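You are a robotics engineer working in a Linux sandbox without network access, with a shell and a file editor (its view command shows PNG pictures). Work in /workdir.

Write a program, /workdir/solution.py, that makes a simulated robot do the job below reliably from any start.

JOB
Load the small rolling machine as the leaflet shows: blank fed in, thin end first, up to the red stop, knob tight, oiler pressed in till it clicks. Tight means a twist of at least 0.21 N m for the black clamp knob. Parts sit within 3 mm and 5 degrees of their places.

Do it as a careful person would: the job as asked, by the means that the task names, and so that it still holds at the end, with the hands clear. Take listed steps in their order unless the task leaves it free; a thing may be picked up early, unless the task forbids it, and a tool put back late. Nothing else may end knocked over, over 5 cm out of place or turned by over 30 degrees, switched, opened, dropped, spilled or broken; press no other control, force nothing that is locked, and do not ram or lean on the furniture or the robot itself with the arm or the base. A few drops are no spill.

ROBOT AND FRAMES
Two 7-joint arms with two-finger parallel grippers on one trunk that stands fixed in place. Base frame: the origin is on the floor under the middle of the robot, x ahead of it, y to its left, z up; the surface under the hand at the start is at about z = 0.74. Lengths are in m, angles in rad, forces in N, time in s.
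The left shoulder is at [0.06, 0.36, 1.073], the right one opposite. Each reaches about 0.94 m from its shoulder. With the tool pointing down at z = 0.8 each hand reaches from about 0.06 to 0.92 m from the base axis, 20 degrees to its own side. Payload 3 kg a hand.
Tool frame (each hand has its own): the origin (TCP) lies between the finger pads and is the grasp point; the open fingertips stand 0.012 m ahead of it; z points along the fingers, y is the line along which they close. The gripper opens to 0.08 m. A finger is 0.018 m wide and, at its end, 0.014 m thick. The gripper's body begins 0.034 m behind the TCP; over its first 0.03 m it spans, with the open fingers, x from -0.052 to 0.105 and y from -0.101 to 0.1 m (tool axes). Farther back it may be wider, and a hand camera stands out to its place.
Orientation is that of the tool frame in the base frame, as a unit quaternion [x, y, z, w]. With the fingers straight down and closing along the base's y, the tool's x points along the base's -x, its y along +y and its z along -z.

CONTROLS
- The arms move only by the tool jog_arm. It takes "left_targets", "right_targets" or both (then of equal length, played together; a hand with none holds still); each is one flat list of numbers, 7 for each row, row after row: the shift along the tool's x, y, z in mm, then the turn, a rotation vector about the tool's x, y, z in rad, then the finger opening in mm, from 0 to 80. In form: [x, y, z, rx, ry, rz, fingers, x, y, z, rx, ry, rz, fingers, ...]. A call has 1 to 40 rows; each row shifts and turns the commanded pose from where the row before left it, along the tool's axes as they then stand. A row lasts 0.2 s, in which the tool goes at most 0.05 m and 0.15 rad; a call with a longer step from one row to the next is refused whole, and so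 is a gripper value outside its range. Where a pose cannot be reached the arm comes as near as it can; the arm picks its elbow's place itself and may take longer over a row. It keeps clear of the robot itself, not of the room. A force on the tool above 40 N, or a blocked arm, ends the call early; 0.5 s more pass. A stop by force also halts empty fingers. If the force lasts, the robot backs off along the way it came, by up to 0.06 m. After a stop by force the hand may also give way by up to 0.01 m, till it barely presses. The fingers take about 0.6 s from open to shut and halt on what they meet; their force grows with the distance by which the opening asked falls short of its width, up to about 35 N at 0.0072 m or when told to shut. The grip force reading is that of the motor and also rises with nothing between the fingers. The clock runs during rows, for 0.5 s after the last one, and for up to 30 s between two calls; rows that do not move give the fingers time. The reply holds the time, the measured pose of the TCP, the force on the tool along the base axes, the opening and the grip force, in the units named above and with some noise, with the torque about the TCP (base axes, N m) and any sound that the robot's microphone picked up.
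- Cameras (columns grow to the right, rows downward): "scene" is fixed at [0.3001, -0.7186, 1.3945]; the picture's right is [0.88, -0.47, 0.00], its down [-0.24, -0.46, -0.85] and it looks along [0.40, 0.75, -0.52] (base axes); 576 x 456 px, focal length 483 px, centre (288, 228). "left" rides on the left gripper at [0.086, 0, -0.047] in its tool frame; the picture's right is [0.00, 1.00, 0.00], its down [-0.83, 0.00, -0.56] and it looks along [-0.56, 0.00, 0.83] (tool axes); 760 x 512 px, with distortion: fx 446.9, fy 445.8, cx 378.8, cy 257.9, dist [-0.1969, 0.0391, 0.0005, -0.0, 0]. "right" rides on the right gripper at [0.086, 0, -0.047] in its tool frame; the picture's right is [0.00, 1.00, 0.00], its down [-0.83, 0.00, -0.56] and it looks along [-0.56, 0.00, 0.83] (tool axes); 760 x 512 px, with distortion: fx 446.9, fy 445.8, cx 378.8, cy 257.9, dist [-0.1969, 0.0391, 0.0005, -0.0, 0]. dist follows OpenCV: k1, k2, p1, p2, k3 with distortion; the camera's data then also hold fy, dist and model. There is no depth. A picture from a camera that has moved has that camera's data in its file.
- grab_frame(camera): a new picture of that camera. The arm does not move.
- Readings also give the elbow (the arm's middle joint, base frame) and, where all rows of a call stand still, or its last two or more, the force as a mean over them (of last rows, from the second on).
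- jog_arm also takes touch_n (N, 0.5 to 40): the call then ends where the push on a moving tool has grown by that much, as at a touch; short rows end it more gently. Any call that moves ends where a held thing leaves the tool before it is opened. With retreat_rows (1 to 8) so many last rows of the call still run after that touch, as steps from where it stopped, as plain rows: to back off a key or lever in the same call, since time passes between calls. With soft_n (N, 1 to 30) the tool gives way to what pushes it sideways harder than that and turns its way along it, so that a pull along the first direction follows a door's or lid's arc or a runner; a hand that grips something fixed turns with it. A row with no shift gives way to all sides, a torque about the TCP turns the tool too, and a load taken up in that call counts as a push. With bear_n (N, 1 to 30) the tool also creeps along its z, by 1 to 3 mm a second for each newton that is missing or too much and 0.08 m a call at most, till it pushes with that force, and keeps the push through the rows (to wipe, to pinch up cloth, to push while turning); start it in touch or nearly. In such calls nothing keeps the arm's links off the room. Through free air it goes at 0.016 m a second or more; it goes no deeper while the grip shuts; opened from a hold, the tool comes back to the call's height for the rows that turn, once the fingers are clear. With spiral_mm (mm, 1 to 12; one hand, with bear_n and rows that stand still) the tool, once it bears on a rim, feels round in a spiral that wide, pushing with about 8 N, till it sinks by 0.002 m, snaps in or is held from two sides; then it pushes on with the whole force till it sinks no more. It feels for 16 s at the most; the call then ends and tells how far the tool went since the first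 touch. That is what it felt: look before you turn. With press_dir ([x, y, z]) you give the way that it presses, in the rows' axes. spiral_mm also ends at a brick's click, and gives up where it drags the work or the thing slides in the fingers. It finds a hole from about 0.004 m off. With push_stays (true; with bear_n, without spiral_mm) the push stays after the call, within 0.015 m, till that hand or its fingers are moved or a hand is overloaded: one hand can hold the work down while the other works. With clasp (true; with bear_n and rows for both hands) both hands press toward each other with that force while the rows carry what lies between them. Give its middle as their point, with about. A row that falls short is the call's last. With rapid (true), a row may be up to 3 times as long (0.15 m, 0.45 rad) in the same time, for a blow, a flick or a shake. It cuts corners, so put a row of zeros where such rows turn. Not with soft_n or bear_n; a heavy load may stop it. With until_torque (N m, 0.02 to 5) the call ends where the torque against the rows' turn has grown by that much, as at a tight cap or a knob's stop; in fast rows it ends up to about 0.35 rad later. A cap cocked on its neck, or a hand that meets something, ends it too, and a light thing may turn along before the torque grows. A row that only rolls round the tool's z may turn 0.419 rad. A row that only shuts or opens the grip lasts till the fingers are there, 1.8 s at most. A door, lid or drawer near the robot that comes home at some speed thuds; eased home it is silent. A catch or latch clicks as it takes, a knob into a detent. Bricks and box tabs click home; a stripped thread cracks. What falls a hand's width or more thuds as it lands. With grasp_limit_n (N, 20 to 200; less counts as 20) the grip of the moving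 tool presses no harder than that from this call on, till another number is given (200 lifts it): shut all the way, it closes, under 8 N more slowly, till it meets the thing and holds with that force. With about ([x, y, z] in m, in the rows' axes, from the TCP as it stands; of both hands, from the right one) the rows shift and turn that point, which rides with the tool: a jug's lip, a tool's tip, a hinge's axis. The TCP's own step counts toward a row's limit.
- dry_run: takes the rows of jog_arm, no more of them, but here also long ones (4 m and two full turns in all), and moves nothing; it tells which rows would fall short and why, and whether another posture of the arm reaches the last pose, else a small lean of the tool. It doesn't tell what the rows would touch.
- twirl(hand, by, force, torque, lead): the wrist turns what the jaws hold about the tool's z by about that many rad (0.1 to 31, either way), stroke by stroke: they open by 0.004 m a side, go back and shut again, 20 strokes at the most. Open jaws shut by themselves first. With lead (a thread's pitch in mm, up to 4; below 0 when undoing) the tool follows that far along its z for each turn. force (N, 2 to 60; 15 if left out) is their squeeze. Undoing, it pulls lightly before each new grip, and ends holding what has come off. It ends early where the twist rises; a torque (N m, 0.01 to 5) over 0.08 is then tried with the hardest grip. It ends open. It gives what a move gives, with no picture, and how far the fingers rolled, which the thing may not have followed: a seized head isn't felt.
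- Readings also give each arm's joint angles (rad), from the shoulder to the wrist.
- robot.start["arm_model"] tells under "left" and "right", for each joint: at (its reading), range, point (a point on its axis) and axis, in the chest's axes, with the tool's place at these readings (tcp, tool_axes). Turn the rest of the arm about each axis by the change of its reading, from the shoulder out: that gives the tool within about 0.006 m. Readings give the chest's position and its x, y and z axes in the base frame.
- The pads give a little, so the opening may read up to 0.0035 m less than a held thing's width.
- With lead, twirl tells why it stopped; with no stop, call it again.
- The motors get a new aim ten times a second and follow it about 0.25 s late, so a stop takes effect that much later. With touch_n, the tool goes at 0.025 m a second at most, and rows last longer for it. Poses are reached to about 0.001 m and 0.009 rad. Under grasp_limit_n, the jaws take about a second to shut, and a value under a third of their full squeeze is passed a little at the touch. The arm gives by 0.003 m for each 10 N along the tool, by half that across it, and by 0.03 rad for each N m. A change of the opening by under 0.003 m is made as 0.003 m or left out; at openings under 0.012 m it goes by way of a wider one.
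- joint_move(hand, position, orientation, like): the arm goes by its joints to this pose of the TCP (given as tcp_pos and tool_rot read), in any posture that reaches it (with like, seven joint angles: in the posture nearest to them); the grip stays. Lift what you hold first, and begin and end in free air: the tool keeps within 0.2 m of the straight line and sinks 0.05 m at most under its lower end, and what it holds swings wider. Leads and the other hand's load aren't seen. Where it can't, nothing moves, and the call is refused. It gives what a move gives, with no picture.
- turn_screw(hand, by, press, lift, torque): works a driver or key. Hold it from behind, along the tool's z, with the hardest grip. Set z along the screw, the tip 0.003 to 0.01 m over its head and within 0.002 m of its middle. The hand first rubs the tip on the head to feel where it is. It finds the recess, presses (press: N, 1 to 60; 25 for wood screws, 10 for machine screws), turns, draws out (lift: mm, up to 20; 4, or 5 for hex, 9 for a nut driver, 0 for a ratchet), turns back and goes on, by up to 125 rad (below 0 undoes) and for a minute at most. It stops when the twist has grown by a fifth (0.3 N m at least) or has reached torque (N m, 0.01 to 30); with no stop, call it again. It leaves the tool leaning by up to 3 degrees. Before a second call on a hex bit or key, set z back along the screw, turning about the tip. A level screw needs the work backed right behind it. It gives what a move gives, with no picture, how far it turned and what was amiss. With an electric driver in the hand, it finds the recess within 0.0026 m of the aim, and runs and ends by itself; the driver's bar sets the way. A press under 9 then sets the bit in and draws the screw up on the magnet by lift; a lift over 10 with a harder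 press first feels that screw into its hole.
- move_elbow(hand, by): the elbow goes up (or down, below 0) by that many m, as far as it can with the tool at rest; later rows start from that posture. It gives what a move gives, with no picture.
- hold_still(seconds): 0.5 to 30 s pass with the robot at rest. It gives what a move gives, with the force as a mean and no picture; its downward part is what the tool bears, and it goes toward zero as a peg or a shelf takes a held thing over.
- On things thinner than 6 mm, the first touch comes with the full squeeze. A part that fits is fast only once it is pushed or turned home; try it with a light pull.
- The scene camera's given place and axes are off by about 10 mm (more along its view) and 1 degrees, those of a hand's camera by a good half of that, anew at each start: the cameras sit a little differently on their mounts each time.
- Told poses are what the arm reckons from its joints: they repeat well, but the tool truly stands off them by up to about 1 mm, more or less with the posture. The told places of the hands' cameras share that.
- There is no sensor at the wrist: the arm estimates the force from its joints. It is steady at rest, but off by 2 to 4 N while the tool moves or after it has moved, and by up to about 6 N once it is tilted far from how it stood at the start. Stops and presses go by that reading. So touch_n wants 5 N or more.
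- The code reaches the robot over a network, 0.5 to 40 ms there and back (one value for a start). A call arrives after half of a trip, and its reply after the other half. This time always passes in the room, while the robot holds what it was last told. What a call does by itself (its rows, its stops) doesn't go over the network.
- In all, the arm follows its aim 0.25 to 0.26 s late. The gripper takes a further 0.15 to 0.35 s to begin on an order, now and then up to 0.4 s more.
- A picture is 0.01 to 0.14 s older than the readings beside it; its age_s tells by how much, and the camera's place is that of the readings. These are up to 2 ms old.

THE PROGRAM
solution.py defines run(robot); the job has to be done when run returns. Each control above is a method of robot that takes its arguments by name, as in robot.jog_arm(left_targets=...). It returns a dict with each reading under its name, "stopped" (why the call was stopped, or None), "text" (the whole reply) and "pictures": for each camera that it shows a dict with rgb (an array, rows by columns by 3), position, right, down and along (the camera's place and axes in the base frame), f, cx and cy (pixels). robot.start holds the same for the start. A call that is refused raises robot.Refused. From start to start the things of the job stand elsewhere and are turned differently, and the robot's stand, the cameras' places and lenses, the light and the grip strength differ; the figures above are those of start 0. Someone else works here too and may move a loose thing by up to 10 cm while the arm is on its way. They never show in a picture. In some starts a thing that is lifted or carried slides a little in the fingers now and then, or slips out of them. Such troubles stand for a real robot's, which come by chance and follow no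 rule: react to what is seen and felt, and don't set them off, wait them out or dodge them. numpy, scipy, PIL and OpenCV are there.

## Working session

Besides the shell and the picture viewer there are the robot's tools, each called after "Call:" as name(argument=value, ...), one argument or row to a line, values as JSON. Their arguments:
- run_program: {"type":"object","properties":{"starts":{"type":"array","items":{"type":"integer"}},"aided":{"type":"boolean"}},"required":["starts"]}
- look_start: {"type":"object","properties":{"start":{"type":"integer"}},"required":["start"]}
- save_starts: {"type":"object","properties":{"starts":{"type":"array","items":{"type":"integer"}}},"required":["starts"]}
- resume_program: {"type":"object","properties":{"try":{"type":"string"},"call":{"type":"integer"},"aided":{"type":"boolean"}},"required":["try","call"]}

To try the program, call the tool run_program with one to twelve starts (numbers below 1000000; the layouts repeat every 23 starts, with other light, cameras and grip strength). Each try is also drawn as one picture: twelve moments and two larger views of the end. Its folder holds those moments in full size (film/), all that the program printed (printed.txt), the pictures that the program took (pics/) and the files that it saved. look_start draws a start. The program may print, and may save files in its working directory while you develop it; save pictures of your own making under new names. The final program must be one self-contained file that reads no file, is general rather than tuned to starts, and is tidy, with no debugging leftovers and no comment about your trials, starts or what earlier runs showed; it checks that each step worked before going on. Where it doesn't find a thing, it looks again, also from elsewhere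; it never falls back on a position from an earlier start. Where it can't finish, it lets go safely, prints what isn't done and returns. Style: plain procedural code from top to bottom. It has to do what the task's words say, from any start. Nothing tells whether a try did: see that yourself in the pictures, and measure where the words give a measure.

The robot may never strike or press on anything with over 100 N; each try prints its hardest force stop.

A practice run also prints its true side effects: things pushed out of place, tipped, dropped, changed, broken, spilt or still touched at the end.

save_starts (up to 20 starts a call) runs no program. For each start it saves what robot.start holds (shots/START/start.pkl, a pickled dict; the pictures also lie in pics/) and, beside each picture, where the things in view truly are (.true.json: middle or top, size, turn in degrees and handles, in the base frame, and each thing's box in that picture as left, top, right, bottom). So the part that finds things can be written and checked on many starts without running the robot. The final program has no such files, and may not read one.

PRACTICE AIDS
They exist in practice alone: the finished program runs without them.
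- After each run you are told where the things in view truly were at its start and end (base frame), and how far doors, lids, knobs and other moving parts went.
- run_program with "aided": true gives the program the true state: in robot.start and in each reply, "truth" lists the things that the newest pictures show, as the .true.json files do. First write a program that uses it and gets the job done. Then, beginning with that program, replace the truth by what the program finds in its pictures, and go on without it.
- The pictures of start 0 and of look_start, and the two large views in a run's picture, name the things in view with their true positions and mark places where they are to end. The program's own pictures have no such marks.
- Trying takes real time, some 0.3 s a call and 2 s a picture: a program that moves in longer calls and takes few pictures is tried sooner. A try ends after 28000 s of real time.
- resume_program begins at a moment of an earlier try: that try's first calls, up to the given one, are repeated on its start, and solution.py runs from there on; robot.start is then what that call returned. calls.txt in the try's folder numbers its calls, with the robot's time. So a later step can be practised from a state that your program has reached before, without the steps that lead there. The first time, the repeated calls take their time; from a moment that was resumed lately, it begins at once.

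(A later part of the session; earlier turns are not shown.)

```bash
cd /workdir; md5sum solution.py /tmp/final_c.py; diff -r src /tmp/src_final_c; cat tools/build.sh tools/final.sh; cat dev/hook_m.py dev/hook_log.py; sed -n 125,140p runs/074_start152/calls.txt
```

```text
bb3e5062fae280899b3708c39916eed9  solution.py
bb3e5062fae280899b3708c39916eed9  /tmp/final_c.py
diff -r src/80_act.py /tmp/src_final_c/80_act.py
438,439d437
< NUDGES = {name: [] for name in PLACES}    # for each part, from where and which way it has been pushed
< MOST_NUDGES = 24
505,507d502
<     for k, (_, way, length) in enumerate(found):    # a push that goes part of the way to a good spot has a share in its gain
<         gains[k] = max([gains[k]] + [0.6 * gain * length / far for gain, (_, along, far) in zip(gains, found)
<                                      if along @ way > 0.999 and far > length])
547c542
<     """The best of the pushes for which there is room for the hand, and which have not been tried from this spot."""
---
>     """The best of the pushes for which there is room for the hand."""
550,552c545
<     tried = [way for spot, way in NUDGES[name] if np.linalg.norm(spot - middle_of(name)) < 5]
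<     untried = [(gain, way, length) for gain, way, length in pushes(name) if all(way @ other < 0.95 for other in tried)]
<     for number, (gain, way, length) in enumerate(untried):
---
>     for number, (gain, way, length) in enumerate(pushes(name)):
605,606d597
<     if len(NUDGES[name]) == MOST_NUDGES:
<         raise Trouble(f"the {name} does not come free")
608d598
<     NUDGES[name].append((middle_of(name), unit(plan["shift"])))
#!/bin/bash
# usage: build.sh [dev hook files...]  -> solution.py
cd /workdir; cat src/*.py "$@" > solution.py; python -c "import ast;ast.parse(open('solution.py').read())" && wc -l solution.py
#!/bin/bash
cd /workdir; cat src/*.py | grep -vE '^\s*(log|mark_)\(' > solution.py
python - <<'P'
import ast,re
s=open('/workdir/solution.py').read();t=ast.parse(s)
assert not re.search(r'\b(p6|mark_)\(|[^.]\blog\(',s)
names=[n.id for n in ast.walk(t) if isinstance(n,ast.Name) and isinstance(n.ctx,ast.Load)]
for n in t.body:
    for x in ([n.name] if isinstance(n,(ast.FunctionDef,ast.ClassDef)) else [y.id for g in getattr(n,'targets',[]) for y in ast.walk(g) if isinstance(y,ast.Name) and isinstance(y.ctx,ast.Store)]):
        if x not in names and x!='run': print('unused global',x)
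for f in ast.walk(t):
    if isinstance(f,ast.FunctionDef):
        used={n.id for n in ast.walk(f) if isinstance(n,ast.Name) and isinstance(n.ctx,ast.Load)}
        for x in {n.id for n in ast.walk(f) if isinstance(n,ast.Name) and isinstance(n.ctx,ast.Store)}|{a.arg for a in f.args.args}:
            if x not in used and x!='_': print('unused',f.name,x)
print(len(s.split('\n')),'lines; longest',max(map(len,s.split('\n'))))
P


def run(robot):
    "resume a try that saved no state: take bearings anew, and count these parts as fitted"
    done, lost, last = eval(open("/workdir/dev/midway.txt").read())
    LINK.update(robot=robot, reply=robot.start)
    AIM.update({h: tool_pose(h) for h in JAWS})
    SHOULDER.update(left=np.array([60, 360, 1073.]), right=np.array([60, -360, 1073.]))
    d = _pk.load(open("/workdir/dev/midway.pkl", "rb"))
    views = [make_view(h, d["pictures"][h], frame(np.array(d[h + "_tcp_pos"]) * 1000, Rotation.from_quat(d[h + "_tool_rot"]).as_matrix()), 80) for h in JAWS]
    global SEARCH_ORDER, find
    find0 = find
    def find(name, views, near=None):
        for n in done:
            PARTS[n] = place_of(n)
        return name in done or name in lost or find0(name, views, near)
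    get_bearings(views)
    find = find0
    DONE[:] = done
    LAST_SEEN.update({k: np.array(v, float) for k, v in lost.items()})
    mark_("ready")
    global mark_0
    if last:
        m0 = globals()["mark_"]
        def m1(what):
            m0(what)
            if what == last:
                raise KeyboardInterrupt
        globals()["mark_"] = m1
    try:
        load_machine()
    except KeyboardInterrupt:
        print("reached", last)


import pickle as _pk, time as _tm
np.set_printoptions(suppress=True, precision=2, linewidth=200)
_N = [0]
_make_view = make_view
def make_view(hand, picture, tool, opening):
    v = _make_view(hand, picture, tool, opening)
    v["n"] = _N[0]
    pic = dict(picture); pic["rgb"] = cv2.imencode(".png", np.asarray(picture["rgb"]))[1]
    _pk.dump(dict(hand=hand, picture=pic, tool=tool, opening=opening, TOLD=TOLD, MOUNT=MOUNT, SCENE={**SCENE, "ground": None}, PARTS=PARTS, HELD=HELD, BENCH_TINT=BENCH_TINT, JAWS=JAWS, SHOULDER=SHOULDER, LAST_SEEN=LAST_SEEN, AIM=AIM, DONE=DONE, t=LINK["reply"]["t"]), open("v%03d.pkl" % _N[0], "wb"))
    log("   [view %d %s]" % (_N[0], hand))
    _N[0] += 1
    return v


def log(*a):
    with open("log.txt", "a") as f:
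        print("%6.1f #%d" % (LINK["reply"]["t"], len(_N) - 1), *a, file=f)


def p6(P):
    return np.r_[P[:3, 3], np.degrees(rotvec(P))]


_order = order
def order(control, **k):
    r = _order(control, **k)
    _N.append(0)
    with open("joints.txt", "a") as f:
        print(len(_N) - 1, *r["left_joint angles"], *r["right_joint angles"], *r["left_tcp_pos"], *r["right_tcp_pos"], *r["left_elbow"], *r["right_elbow"], file=f)
    extra = [l for l in r["text"].split("\n") if not l.startswith(("t:", "left_", "right_", "chest", "left joints allow", "right joints allow", "stops so far"))]
    if extra: log("      ~", control, " | ".join(extra).replace("the force on the tool changed by as much as was asked; the commanded pose now lies on the row's line, as far along as the tool got", "TOUCH")[:400], [x for x in r if not x.startswith(("left_", "right_", "chest", "left joints", "right joints", "stopped in")) and x not in ("t", "text", "stopped", "pictures", "truth", "stops so far")])
    return r


_snap = snap
def snap(hand):
    r = LINK["robot"].grab_frame(camera=hand)
    _N.append(0)
    v = make_view(hand, r["pictures"][hand], tool_pose(hand), width(hand))
    if "truth" in r:
        T = r["truth"]
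        _pk.dump(T, open("t%03d.pkl" % v["n"], "wb"))
    return v


def mark_(what):
    _pk.dump(dict(TOLD=TOLD, MOUNT=MOUNT, SCENE={**SCENE, "ground": None}, PARTS=PARTS, HELD=HELD, BENCH_TINT=BENCH_TINT, JAWS=JAWS, SHOULDER=SHOULDER, LAST_SEEN=LAST_SEEN, AIM=AIM, DONE=DONE), open("s%03d.pkl" % (len(_N) - 1), "wb"))
    log("=====", what, "call", len(_N) - 1)


def restore(robot, f, call=0):
    d = _pk.load(open(f, "rb"))
    for k in ("TOLD", "MOUNT", "SCENE", "PARTS", "HELD", "BENCH_TINT", "JAWS", "SHOULDER", "AIM", "LAST_SEEN"):
        if k in d:
            globals()[k].clear(); globals()[k].update(d[k])
    DONE[:] = d.get("DONE", [])
    SCENE["ground"] = height_map(surroundings(*PARTS))
    LINK.update(robot=robot, reply=robot.start)
    if not AIM:
        AIM.update({h: tool_pose(h) for h in JAWS})
    if not SHOULDER:
        SHOULDER.update(left=np.array([60, 360, 1073.]), right=np.array([60, -360, 1073.]))
    for h in HELD: JAWS[h] = 0.0
    _N.extend([0] * call)


def glob_(run, f):
    import glob
    return glob.glob("/workdir/runs/%s*/%s" % (run, f))[0]
125 254.8 s jog_arm
126 261.3 s jog_arm
127 261.4 s grab_frame
128 264.5 s jog_arm
129 264.5 s grab_frame
130 267.7 s jog_arm
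131 267.7 s grab_frame
132 271.1 s jog_arm
133 271.1 s grab_frame
134 295.1 s jog_arm
135 301.5 s jog_arm
136 303.0 s jog_arm
137 304.1 s jog_arm
138 306.5 s jog_arm
139 309.3 s jog_arm
140 309.4 s grab_frame
```

```bash
cd /workdir; cp shots/152/start.pkl dev/midway.pkl; echo '(["front rest","rear rest"], {"stop": (669,151,752)}, "stop")' > dev/midway.txt; grep -n "mark_(" src/*.py; tools/build.sh dev/hook_log.py dev/hook_m.py
```

```text
src/85_steps.py:243:            mark_("tight")
src/90_job.py:107:            mark_("finish " + name)
src/90_job.py:190:        mark_(name)
2758 solution.py
```

Call:
resume_program(
  try="074_start152",
  call=133,
)

```text
start 152: the program ran to its end; ended at 311 s after 22 calls; force stops 0; side effects: none; picture: runs/076_start152/film.png
truly, at the start (base frame, m): green vee rest middle [0.545, 0.212, 0.769], turned 5.0 degrees; green vee rest middle [0.6, -0.194, 0.769], turned -106.0 degrees; red depth stop middle [0.642, 0.217, 0.796], turned -84.0 degrees; bronze guide bush middle [0.73, -0.04, 0.755], turned -116.0 degrees; short steel blank middle [0.685, -0.17, 0.766], turned -90.0 degrees; blue pusher block middle [0.56, 0.11, 0.774], turned 50.0 degrees; clear die guard middle [0.824, -0.159, 0.803], turned 78.0 degrees; black clamp knob middle [0.822, -0.37, 0.752], turned 175.0 degrees; brass drip oiler middle [0.56, 0.007, 0.752], turned 65.0 degrees
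truly, at the end (base frame, m): green vee rest middle [0.785, -0.148, 0.785], turned 90.0 degrees; green vee rest middle [0.785, -0.051, 0.785], turned -90.0 degrees; red depth stop middle [0.667, 0.152, 0.752], turned -91.0 degrees; bronze guide bush middle [0.73, -0.04, 0.755], turned -116.0 degrees; short steel blank middle [0.685, -0.17, 0.766], turned -90.0 degrees; clear die guard middle [0.664, -0.411, 0.803], turned 120.0 degrees; black clamp knob middle [0.822, -0.37, 0.752], turned 175.0 degrees; brass drip oiler middle [0.56, 0.007, 0.752], turned 65.0 degrees; leaflet middle [1.058, -0.151, 0.873], turned -88.0 degrees
reached stop
```

```bash
cd /workdir; cat runs/076_start152/log.txt | cut -c1-260 | tail -50; sed -n 160,215p src/90_job.py
```

```text
 271.1 #0    [view 0 left]
 271.1 #0    [view 1 right]
 279.0 #3    [view 2 right]
 282.2 #5    [view 3 right]
 286.0 #7    [view 4 right]
 288.9 #9    [view 5 right]
 291.6 #11    [view 6 right]
 299.0 #14    [view 7 left]
 301.9 #16    [view 8 left]
 305.8 #18    [view 9 left]
 308.6 #20    [view 10 left]
 311.4 #22    [view 11 left]
 311.4 #22 [785.25  50.2  739.45  -0.01   0.01   0.  ] [array([-0.9 , -3.84, -7.65, -0.  ,  0.58, -0.61]), array([ 6.58, -0.45,  1.5 , -0.24, -0.33, -0.51])] (np.float64(0.8011226762875132), 11655)
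 311.4 #22    find pusher 0.83 457 [565.05 116.07 739.6   -0.01   0.01 140.43]
 311.4 #22    find guard 0.76 780 [ 664.46 -411.46  739.75   -0.     -0.   -150.07]
 311.4 #22    find blank 0.76 1557 [ 685.21 -169.85  765.34    0.    127.28  127.28]
 311.4 #22    find bush 0.65 721 [726.97 -46.7  756.28  28.27 122.12 104.41]
 311.4 #22    find oiler 0.60 515 [570.03  28.19 751.61  88.44 -19.69 -19.68]
 311.4 #22    find knob 0.67 252 [ 821.5  -369.62  739.78    0.      0.01   25.08]
 311.4 #22 ===== ready call 22
 311.4 #22 ===== stop call 22
def inspect():
    """Looks the loaded machine over; a part that is not in its place counts as not done."""
    views = views_round(carry(SCENE["machine"], (0, -200, 60))) + views_round(carry(SCENE["machine"], (0, 0, 80)))
    for name in PLACES:
        fit = best_fit(kind(name), [PARTS[name]], views, surroundings(name))
        PARTS[name] = fit["pose"]
        log("   inspect", name, "%.2f" % fit["merit"], np.round(apart(name, fit["pose"], place_of(name)), 1))
        if fit["merit"] < 0.2 or not in_place(name):
            lose(name)


def attempt(what, step, *arguments):
    """Runs a step, and tells whether it went without trouble."""
    try:
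        step(*arguments)
    except Trouble as trouble:
        log("TROUBLE", trouble)
        print(f"{what}: {trouble}")
        return False
    return True


def load_machine():
    """Works through the leaflet, trying each step again after a trouble, and looks the result over."""
    tries = dict.fromkeys(PLACES, 0)
    while len(DONE) < len(PLACES):
        name = next_step()
        tries[name] += 1
        if tries[name] > TRIES:
            return
        mark_(name)
        if attempt(name, work_on, name):
            DONE.append(name)
        if len(DONE) == len(PLACES):
            attempt("last look", inspect)


def withdraw():
    free_hands()
    for hand in JAWS:
        park(hand)


def run(robot):
    views = connect(robot)
    if any(attempt("first look", get_bearings, views) for _ in range(3)):
        load_machine()
    if not any(attempt("withdrawing", withdraw) for _ in range(3)):
        print("The hands could not be drawn clear.")
    left = [name for name in PLACES if name not in DONE]
    print(f"Not done: {', '.join(left)}." if left else "The machine is loaded.")
```

```bash
cd /workdir; echo '(["front rest","rear rest"], {"stop": (669,151,752)}, "bush")' > dev/midway.txt
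```

```text
(no output)
```

Call:
resume_program(
  try="074_start152",
  call=133,
)

```text
start 152: the program ran to its end; ended at 709 s after 186 calls; force stops 0; side effects: none; picture: runs/077_start152/film.png
truly, at the start (base frame, m): green vee rest middle [0.545, 0.212, 0.769], turned 5.0 degrees; green vee rest middle [0.6, -0.194, 0.769], turned -106.0 degrees; red depth stop middle [0.642, 0.217, 0.796], turned -84.0 degrees; bronze guide bush middle [0.73, -0.04, 0.755], turned -116.0 degrees; short steel blank middle [0.685, -0.17, 0.766], turned -90.0 degrees; blue pusher block middle [0.56, 0.11, 0.774], turned 50.0 degrees; clear die guard middle [0.824, -0.159, 0.803], turned 78.0 degrees; black clamp knob middle [0.822, -0.37, 0.752], turned 175.0 degrees; brass drip oiler middle [0.56, 0.007, 0.752], turned 65.0 degrees
truly, at the end (base frame, m): green vee rest middle [0.785, -0.148, 0.785], turned 90.0 degrees; green vee rest middle [0.785, -0.051, 0.785], turned -90.0 degrees; red depth stop middle [0.785, 0.138, 0.812], turned 0.0 degrees; bronze guide bush middle [0.73, -0.04, 0.755], turned -116.0 degrees; short steel blank middle [0.685, -0.17, 0.766], turned -90.0 degrees; blue pusher block middle [0.56, 0.11, 0.774], turned 50.0 degrees; clear die guard middle [0.664, -0.411, 0.803], turned 120.0 degrees; black clamp knob middle [0.822, -0.37, 0.752], turned 175.0 degrees; brass drip oiler middle [0.56, 0.007, 0.752], turned 65.0 degrees; leaflet middle [1.058, -0.151, 0.873], turned -88.0 degrees
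reached bush
```

```bash
cd /workdir; tools/final.sh; md5sum solution.py; cp solution.py /tmp/final_d.py; cp -r src /tmp/src_final_d; diff solution.py /tmp/final_c.py; grep -E "TROUBLE|=====|nudge|push|rake" runs/077_start152/log.txt | cut -c1-200 | head -30
```

```text
2614 lines; longest 129
5c84bd50725f1abe9894d834852a472a  solution.py
1993,1994d1992
< NUDGES = {name: [] for name in PLACES}    # for each part, from where and which way it has been pushed
< MOST_NUDGES = 24
2060,2062d2057
<     for k, (_, way, length) in enumerate(found):    # a push that goes part of the way to a good spot has a share in its gain
<         gains[k] = max([gains[k]] + [0.6 * gain * length / far for gain, (_, along, far) in zip(gains, found)
<                                      if along @ way > 0.999 and far > length])
2102c2097
<     """The best of the pushes for which there is room for the hand, and which have not been tried from this spot."""
---
>     """The best of the pushes for which there is room for the hand."""
2105,2107c2100
<     tried = [way for spot, way in NUDGES[name] if np.linalg.norm(spot - middle_of(name)) < 5]
<     untried = [(gain, way, length) for gain, way, length in pushes(name) if all(way @ other < 0.95 for other in tried)]
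<     for number, (gain, way, length) in enumerate(untried):
---
>     for number, (gain, way, length) in enumerate(pushes(name)):
2156,2157d2148
<     if len(NUDGES[name]) == MOST_NUDGES:
<         raise Trouble(f"the {name} does not come free")
2159d2149
<     NUDGES[name].append((middle_of(name), unit(plan["shift"])))
 311.4 #22    find pusher 0.84 467 [564.93 116.11 739.87  -0.     0.01 140.51]
 311.4 #22 ===== ready call 22
 311.4 #22 ===== stop call 22
 353.1 #30    review pusher 0.83 [0.3 0.1]
 353.1 #30    push plan_push 36.1 [0. 1. 0.] 160 inf
 353.1 #30    push plan_push 31.1 [0. 1. 0.] 115 inf
 353.1 #30    push plan_push 23.5 [0. 1. 0.] 80 inf
 353.1 #30    push plan_push 9.7 [0. 1. 0.] 55 12.5
 353.1 #30    push plan_push 6.2 [0. 1. 0.] 35 12.5
 353.1 #30    push plan_push 3.5 [0. 1. 0.] 20 5.6
 353.1 #30    push plan_rake 3.5 [0. 1. 0.] 20 5.6
 353.1 #30    push plan_push 1.8 [0. 1. 0.] 10 4.7
 400.9 #43    review pusher 0.84 [0.2 0. ]
 400.9 #43    push plan_push 38.9 [0. 1. 0.] 160 inf
 400.9 #43    push plan_push 33.1 [0. 1. 0.] 115 inf
 400.9 #43    push plan_push 28.7 [0. 1. 0.] 80 inf
 400.9 #43    push plan_push 11.8 [0. 1. 0.] 55 inf
 400.9 #43    push plan_push 7.5 [0. 1. 0.] 35 inf
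 400.9 #43    push plan_push 4.3 [0. 1. 0.] 20 inf
 400.9 #43    push plan_rake 4.3 [0. 1. 0.] 20 5.7
 400.9 #43    push plan_push 2.2 [0. 1. 0.] 10 inf
 433.8 #49    raked [ 1.86 20.39 -0.15] [-0.3 -3.3  4. ]
 455.3 #59    review pusher 0.82 [0.5 0.1]
 455.3 #59    push plan_push 41.6 [0. 1. 0.] 160 inf
 455.3 #59    push plan_push 36.1 [0. 1. 0.] 115 inf
 455.3 #59    push plan_push 32.3 [0. 1. 0.] 80 inf
 455.3 #59    push plan_push 27.8 [0. 1. 0.] 55 inf
 455.3 #59    push plan_push 10.6 [0. 1. 0.] 35 inf
 455.3 #59    push plan_push 6.1 [0. 1. 0.] 20 inf
 455.3 #59    push plan_rake 6.1 [0. 1. 0.] 20 6.1
```

Call:
run_program(
  starts=[153,154,155,156],
)

```text
start 153: the program ran to its end; ended at 766 s after 431 calls; force stops 0; side effects: none; picture: runs/078_start153/film.png
truly, at the start (base frame, m): green vee rest middle [0.546, 0.195, 0.769], turned 47.0 degrees; green vee rest middle [0.722, -0.188, 0.769], turned 173.0 degrees; red depth stop middle [0.641, 0.229, 0.796], turned -91.0 degrees; bronze guide bush middle [0.63, 0.157, 0.766], turned -90.0 degrees; short steel blank middle [0.635, -0.278, 0.747], turned -78.0 degrees; blue pusher block middle [0.556, -0.171, 0.774], turned -167.0 degrees; clear die guard middle [0.78, -0.347, 0.803], turned -25.0 degrees; black clamp knob middle [0.73, -0.026, 0.752], turned -80.0 degrees; brass drip oiler middle [0.6, 0.043, 0.752], turned -166.0 degrees
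truly, at the end (base frame, m): green vee rest middle [0.785, -0.148, 0.785], turned 90.0 degrees; green vee rest middle [0.785, -0.052, 0.785], turned -90.0 degrees; red depth stop middle [0.785, 0.138, 0.812], turned 0.0 degrees; bronze guide bush middle [0.785, 0.037, 0.81], turned -90.0 degrees; short steel blank middle [0.785, -0.022, 0.81], turned -90.0 degrees; blue pusher block middle [0.796, -0.2, 0.79], turned -90.0 degrees; clear die guard middle [0.784, 0.094, 0.819], turned -90.0 degrees; black clamp knob middle [0.808, -0.208, 0.836], turned -1.0 degrees; brass drip oiler middle [0.785, 0.043, 0.864], turned -169.0 degrees
The machine is loaded.

start 154: the program ran to its end; ended at 924 s after 542 calls; force stops 0; side effects: none; picture: runs/078_start154/film.png
truly, at the start (base frame, m): green vee rest middle [0.627, -0.034, 0.769], turned -135.0 degrees; green vee rest middle [0.773, -0.15, 0.769], turned -11.0 degrees; red depth stop middle [0.752, 0.256, 0.796], turned -84.0 degrees; bronze guide bush middle [0.591, 0.172, 0.756], turned -15.0 degrees; short steel blank middle [0.735, -0.22, 0.766], turned -90.0 degrees; blue pusher block middle [0.627, -0.117, 0.774], turned 19.0 degrees; clear die guard middle [0.674, -0.378, 0.803], turned -7.0 degrees; black clamp knob middle [0.63, -0.246, 0.752], turned 119.0 degrees; brass drip oiler middle [0.66, -0.031, 0.752], turned 47.0 degrees
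truly, at the end (base frame, m): green vee rest middle [0.835, -0.198, 0.785], turned 90.0 degrees; green vee rest middle [0.835, -0.102, 0.785], turned -90.0 degrees; red depth stop middle [0.835, 0.088, 0.812], turned -90.0 degrees; bronze guide bush middle [0.835, -0.013, 0.81], turned -90.0 degrees; short steel blank middle [0.835, -0.072, 0.81], turned -90.0 degrees; blue pusher block middle [0.846, -0.25, 0.79], turned -90.0 degrees; clear die guard middle [0.834, 0.044, 0.819], turned 90.0 degrees; black clamp knob middle [0.858, -0.258, 0.836], turned -152.0 degrees; brass drip oiler middle [0.835, -0.007, 0.864], turned 74.0 degrees
pusher: the pusher has slipped out of the fingers
oiler: the oiler is no longer where it was
guard: the guard has slipped out of the fingers
guard: the guard has slipped out of the fingers
The machine is loaded.

start 155: the program ran to its end; ended at 675 s after 381 calls; force stops 0; side effects: none; picture: runs/078_start155/film.png
truly, at the start (base frame, m): green vee rest middle [0.545, 0.017, 0.769], turned -1.0 degrees; green vee rest middle [0.611, -0.028, 0.769], turned 18.0 degrees; red depth stop middle [0.624, 0.21, 0.796], turned -81.0 degrees; bronze guide bush middle [0.568, 0.248, 0.756], turned -124.0 degrees; short steel blank middle [0.685, -0.17, 0.766], turned -90.0 degrees; blue pusher block middle [0.612, -0.334, 0.774], turned -78.0 degrees; clear die guard middle [0.853, -0.406, 0.803], turned 174.0 degrees; black clamp knob middle [0.604, -0.265, 0.752], turned -87.0 degrees; brass drip oiler middle [0.602, -0.106, 0.752], turned -133.0 degrees
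truly, at the end (base frame, m): green vee rest middle [0.785, -0.147, 0.785], turned 90.0 degrees; green vee rest middle [0.785, -0.051, 0.785], turned 90.0 degrees; red depth stop middle [0.785, 0.139, 0.812], turned 90.0 degrees; bronze guide bush middle [0.785, 0.037, 0.81], turned -90.0 degrees; short steel blank middle [0.785, -0.022, 0.81], turned -90.0 degrees; blue pusher block middle [0.796, -0.2, 0.79], turned -90.0 degrees; clear die guard middle [0.786, 0.094, 0.819], turned -90.0 degrees; black clamp knob middle [0.808, -0.208, 0.836], turned -48.0 degrees; brass drip oiler middle [0.785, 0.043, 0.864], turned 179.0 degrees
The machine is loaded.

start 156: the program ran to its end; ended at 825 s after 473 calls; force stops 0; side effects: none; picture: runs/078_start156/film.png
truly, at the start (base frame, m): green vee rest middle [0.669, -0.044, 0.769], turned -92.0 degrees; green vee rest middle [0.652, -0.15, 0.769], turned 43.0 degrees; red depth stop middle [0.613, 0.153, 0.796], turned -55.0 degrees; bronze guide bush middle [0.646, 0.036, 0.756], turned -30.0 degrees; short steel blank middle [0.735, -0.12, 0.766], turned -90.0 degrees; blue pusher block middle [0.659, -0.322, 0.774], turned -150.0 degrees; clear die guard middle [0.855, -0.261, 0.803], turned 96.0 degrees; black clamp knob middle [0.609, -0.063, 0.752], turned -78.0 degrees; brass drip oiler middle [0.578, 0.101, 0.752], turned 167.0 degrees
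truly, at the end (base frame, m): green vee rest middle [0.835, -0.098, 0.785], turned -90.0 degrees; green vee rest middle [0.835, -0.002, 0.785], turned 90.0 degrees; red depth stop middle [0.835, 0.188, 0.812], turned -90.0 degrees; bronze guide bush middle [0.835, 0.087, 0.81], turned -90.0 degrees; short steel blank middle [0.835, 0.027, 0.81], turned -90.0 degrees; blue pusher block middle [0.846, -0.15, 0.79], turned -90.0 degrees; clear die guard middle [0.836, 0.144, 0.819], turned 90.0 degrees; black clamp knob middle [0.858, -0.158, 0.836], turned -148.0 degrees; brass drip oiler middle [0.835, 0.093, 0.864], turned -169.0 degrees
The machine is loaded.
```

View /workdir/runs/078_start154/film.png

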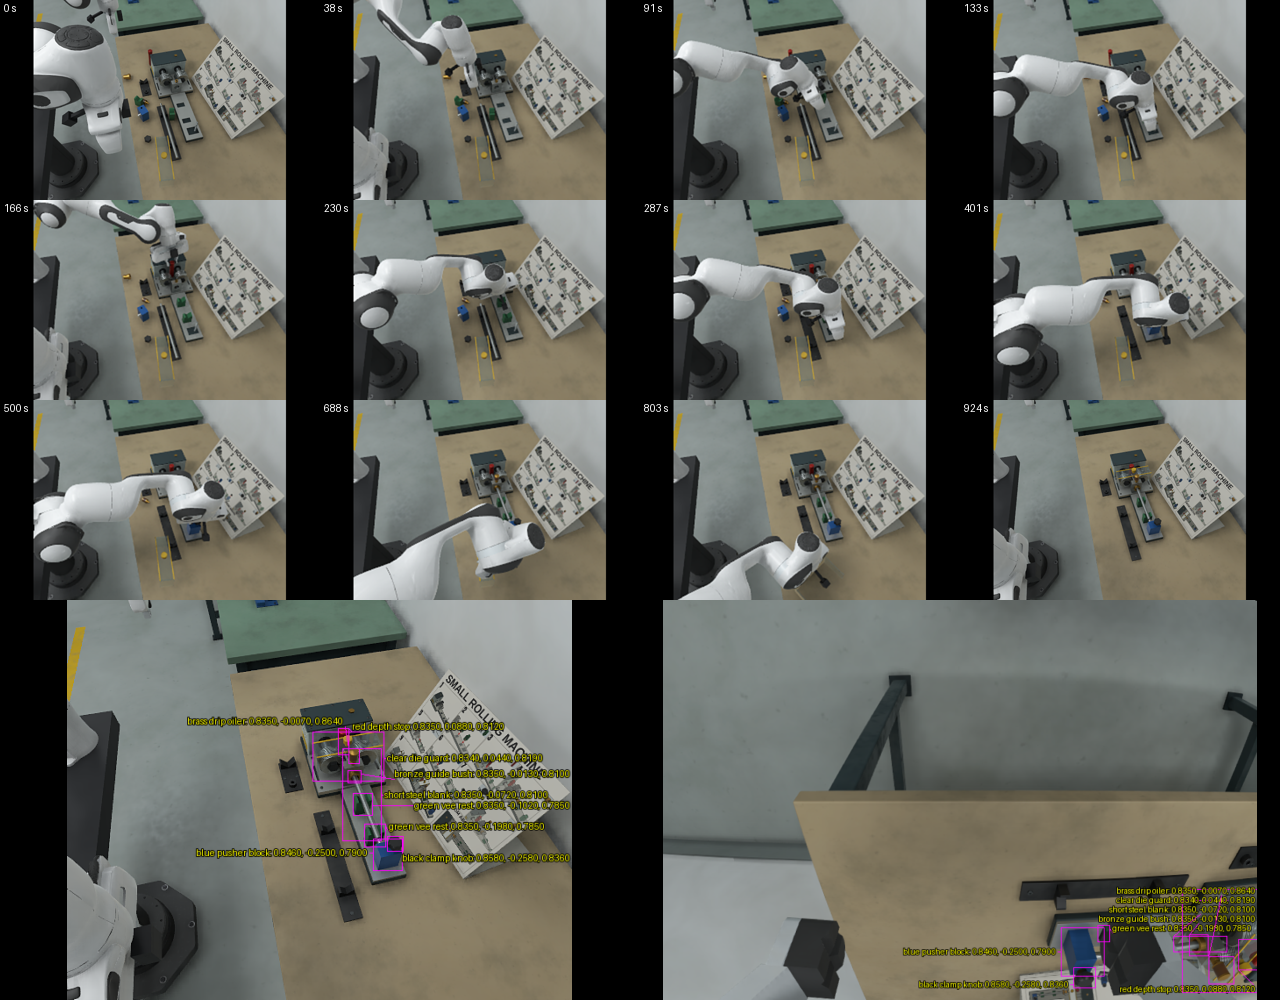

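View /workdir/runs/078_start156/film.png

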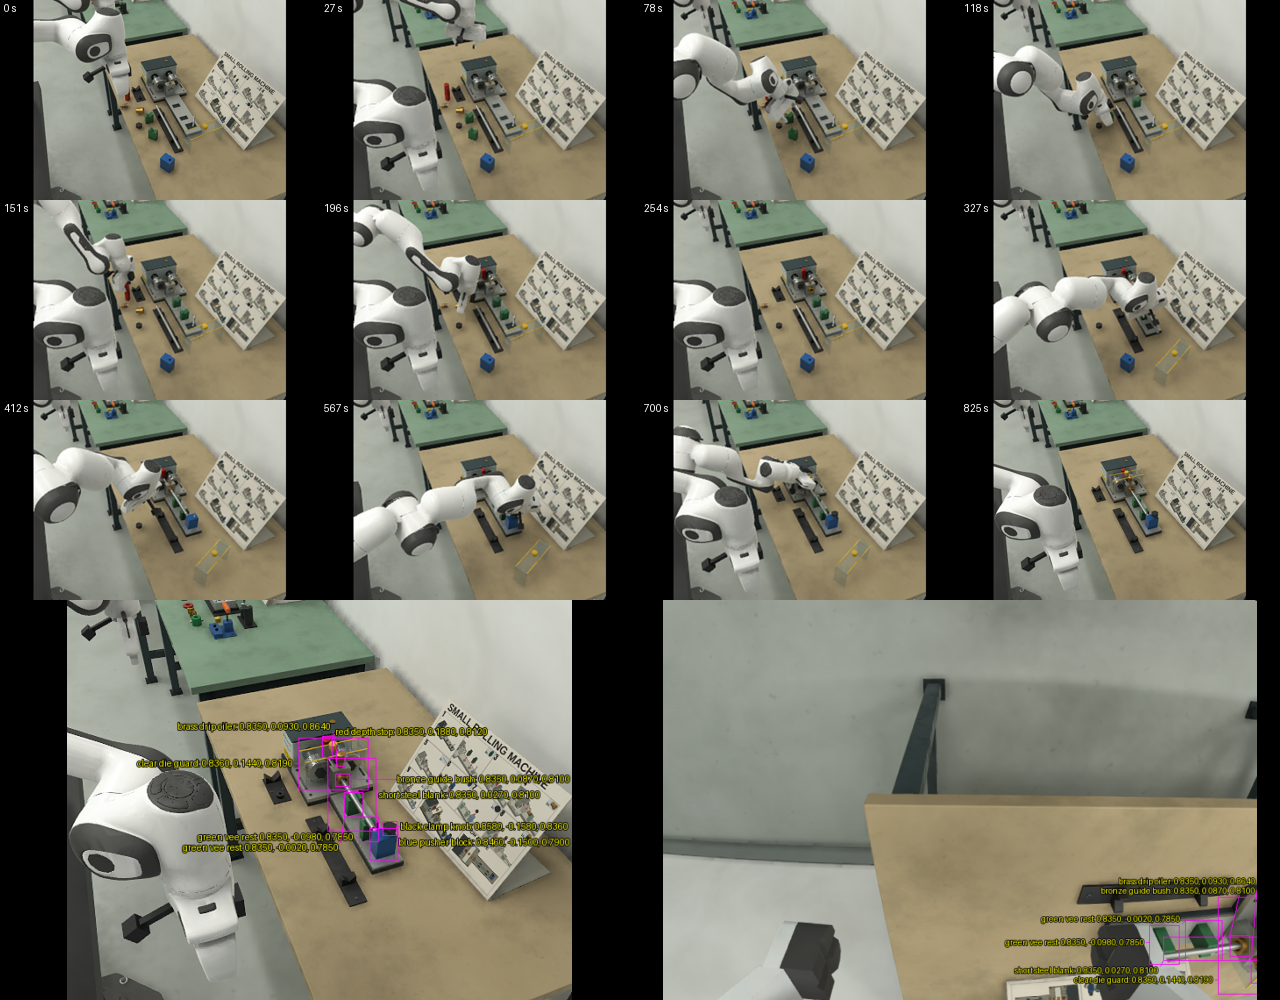

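```bash
cd /workdir; md5sum solution.py /tmp/final_d.py; grep -nE "open\(|pickle|import " solution.py; grep -niE "start [0-9]|trial|earlier run|debug" solution.py; sed -n 222,275p src/85_steps.py; for s in 147 148 149 150 151 152; do echo "-- $s"; sort runs/074_start$s/printed.txt | uniq -c | head; done
```

```text
5c84bd50725f1abe9894d834852a472a  solution.py
5c84bd50725f1abe9894d834852a472a  /tmp/final_d.py
11:from itertools import cycle, product
13:import cv2
14:import numpy as np
15:from scipy import ndimage
16:from scipy.spatial import ConvexHull
17:from scipy.spatial.transform import Rotation
    log("   strokes", hand, len(stroke), _)
    if len(stroke) < 5:
        raise Trouble("no hand can turn the knob")
    JAWS[hand] = 48.0
    travel(hand, hover(hand, stroke[0]))
    stroke = watch("knob", [snap(hand)], turns) @ inv(SCENE["machine"]) @ stroke
    lower(hand, stroke[0])
    watch("knob", [snap(hand)], turns)
    idle = 0
    for _ in range(80):
        before = PARTS["knob"]
        rows = len(stroke) - 1 if still_to_go("knob") > 1.5 else 12 if len(stroke) > 12 and not idle else 4
        set_jaws(hand, 0)
        follow(hand, stroke[1:rows + 1], until_torque=0.4)
        log("   stroke", rows, bool(LINK["reply"]["stopped"]), reading(hand, "force"), reading(hand, "torque"), width(hand), reading(hand, "grip_force"))
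        set_jaws(hand, 48)
        reached = int(np.argmin([miss(pose, tool_pose(hand))[1] for pose in stroke]))
        move(hand, stroke[reached::-1], still=1)
        watch("knob", [snap(hand)], turns)
        idle = idle + 1 if still_to_go("knob") < 1.2 and apart("knob", PARTS["knob"], before)[1] < 10 else 0
        if idle == 2:
            mark_("tight")
            return rise(hand)
    raise Trouble("the knob does not get tight")


def clicked():
    return any(word in sound for sound in HEARD for word in ("snap", "click"))


def press_oiler():
    """Presses on the oiler's cap with the shut fingers, unless it has clicked already."""
    if not clicked():
        changes = [shift(0, 0, z) for z in (0, 3)]
        hand, home = get_behind("oiler", 46, -EZ, changes)
        feel(hand, raised(home, -14), 31, 1.2)
        log("   oiler pressed", LINK["reply"]["stopped"], p6(tool_pose(hand))[:3] - home[:3, 3], reading(hand, "force"))
        stand_back(hand, "oiler", -EZ, changes)
    if not clicked():
        raise Trouble("the oiler has not clicked")


FINISH = {"bush": push_bush, "blank": feed_blank, "knob": tighten_knob, "oiler": press_oiler}
-- 147
      1 The machine is loaded.
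      1 bush: the bush has slipped out of the fingers
      2 bush: the bush sticks
      1 rear rest: the rear rest has slipped out of the fingers
-- 148
      1 The machine is loaded.
-- 149
      1 The machine is loaded.
      1 front rest: the front rest has slipped out of the fingers
      1 knob: the knob has slipped out of the fingers
-- 150
      1 The machine is loaded.
      1 oiler: the oiler has slipped out of the fingers
      1 pusher: the pusher is no longer where it was
-- 151
      1 The machine is loaded.
-- 152
      1 Not done: stop, bush, blank, pusher, knob, oiler, guard.
     14 stop: the stop has not got to its place
      1 stop: the stop has slipped out of the fingers
```

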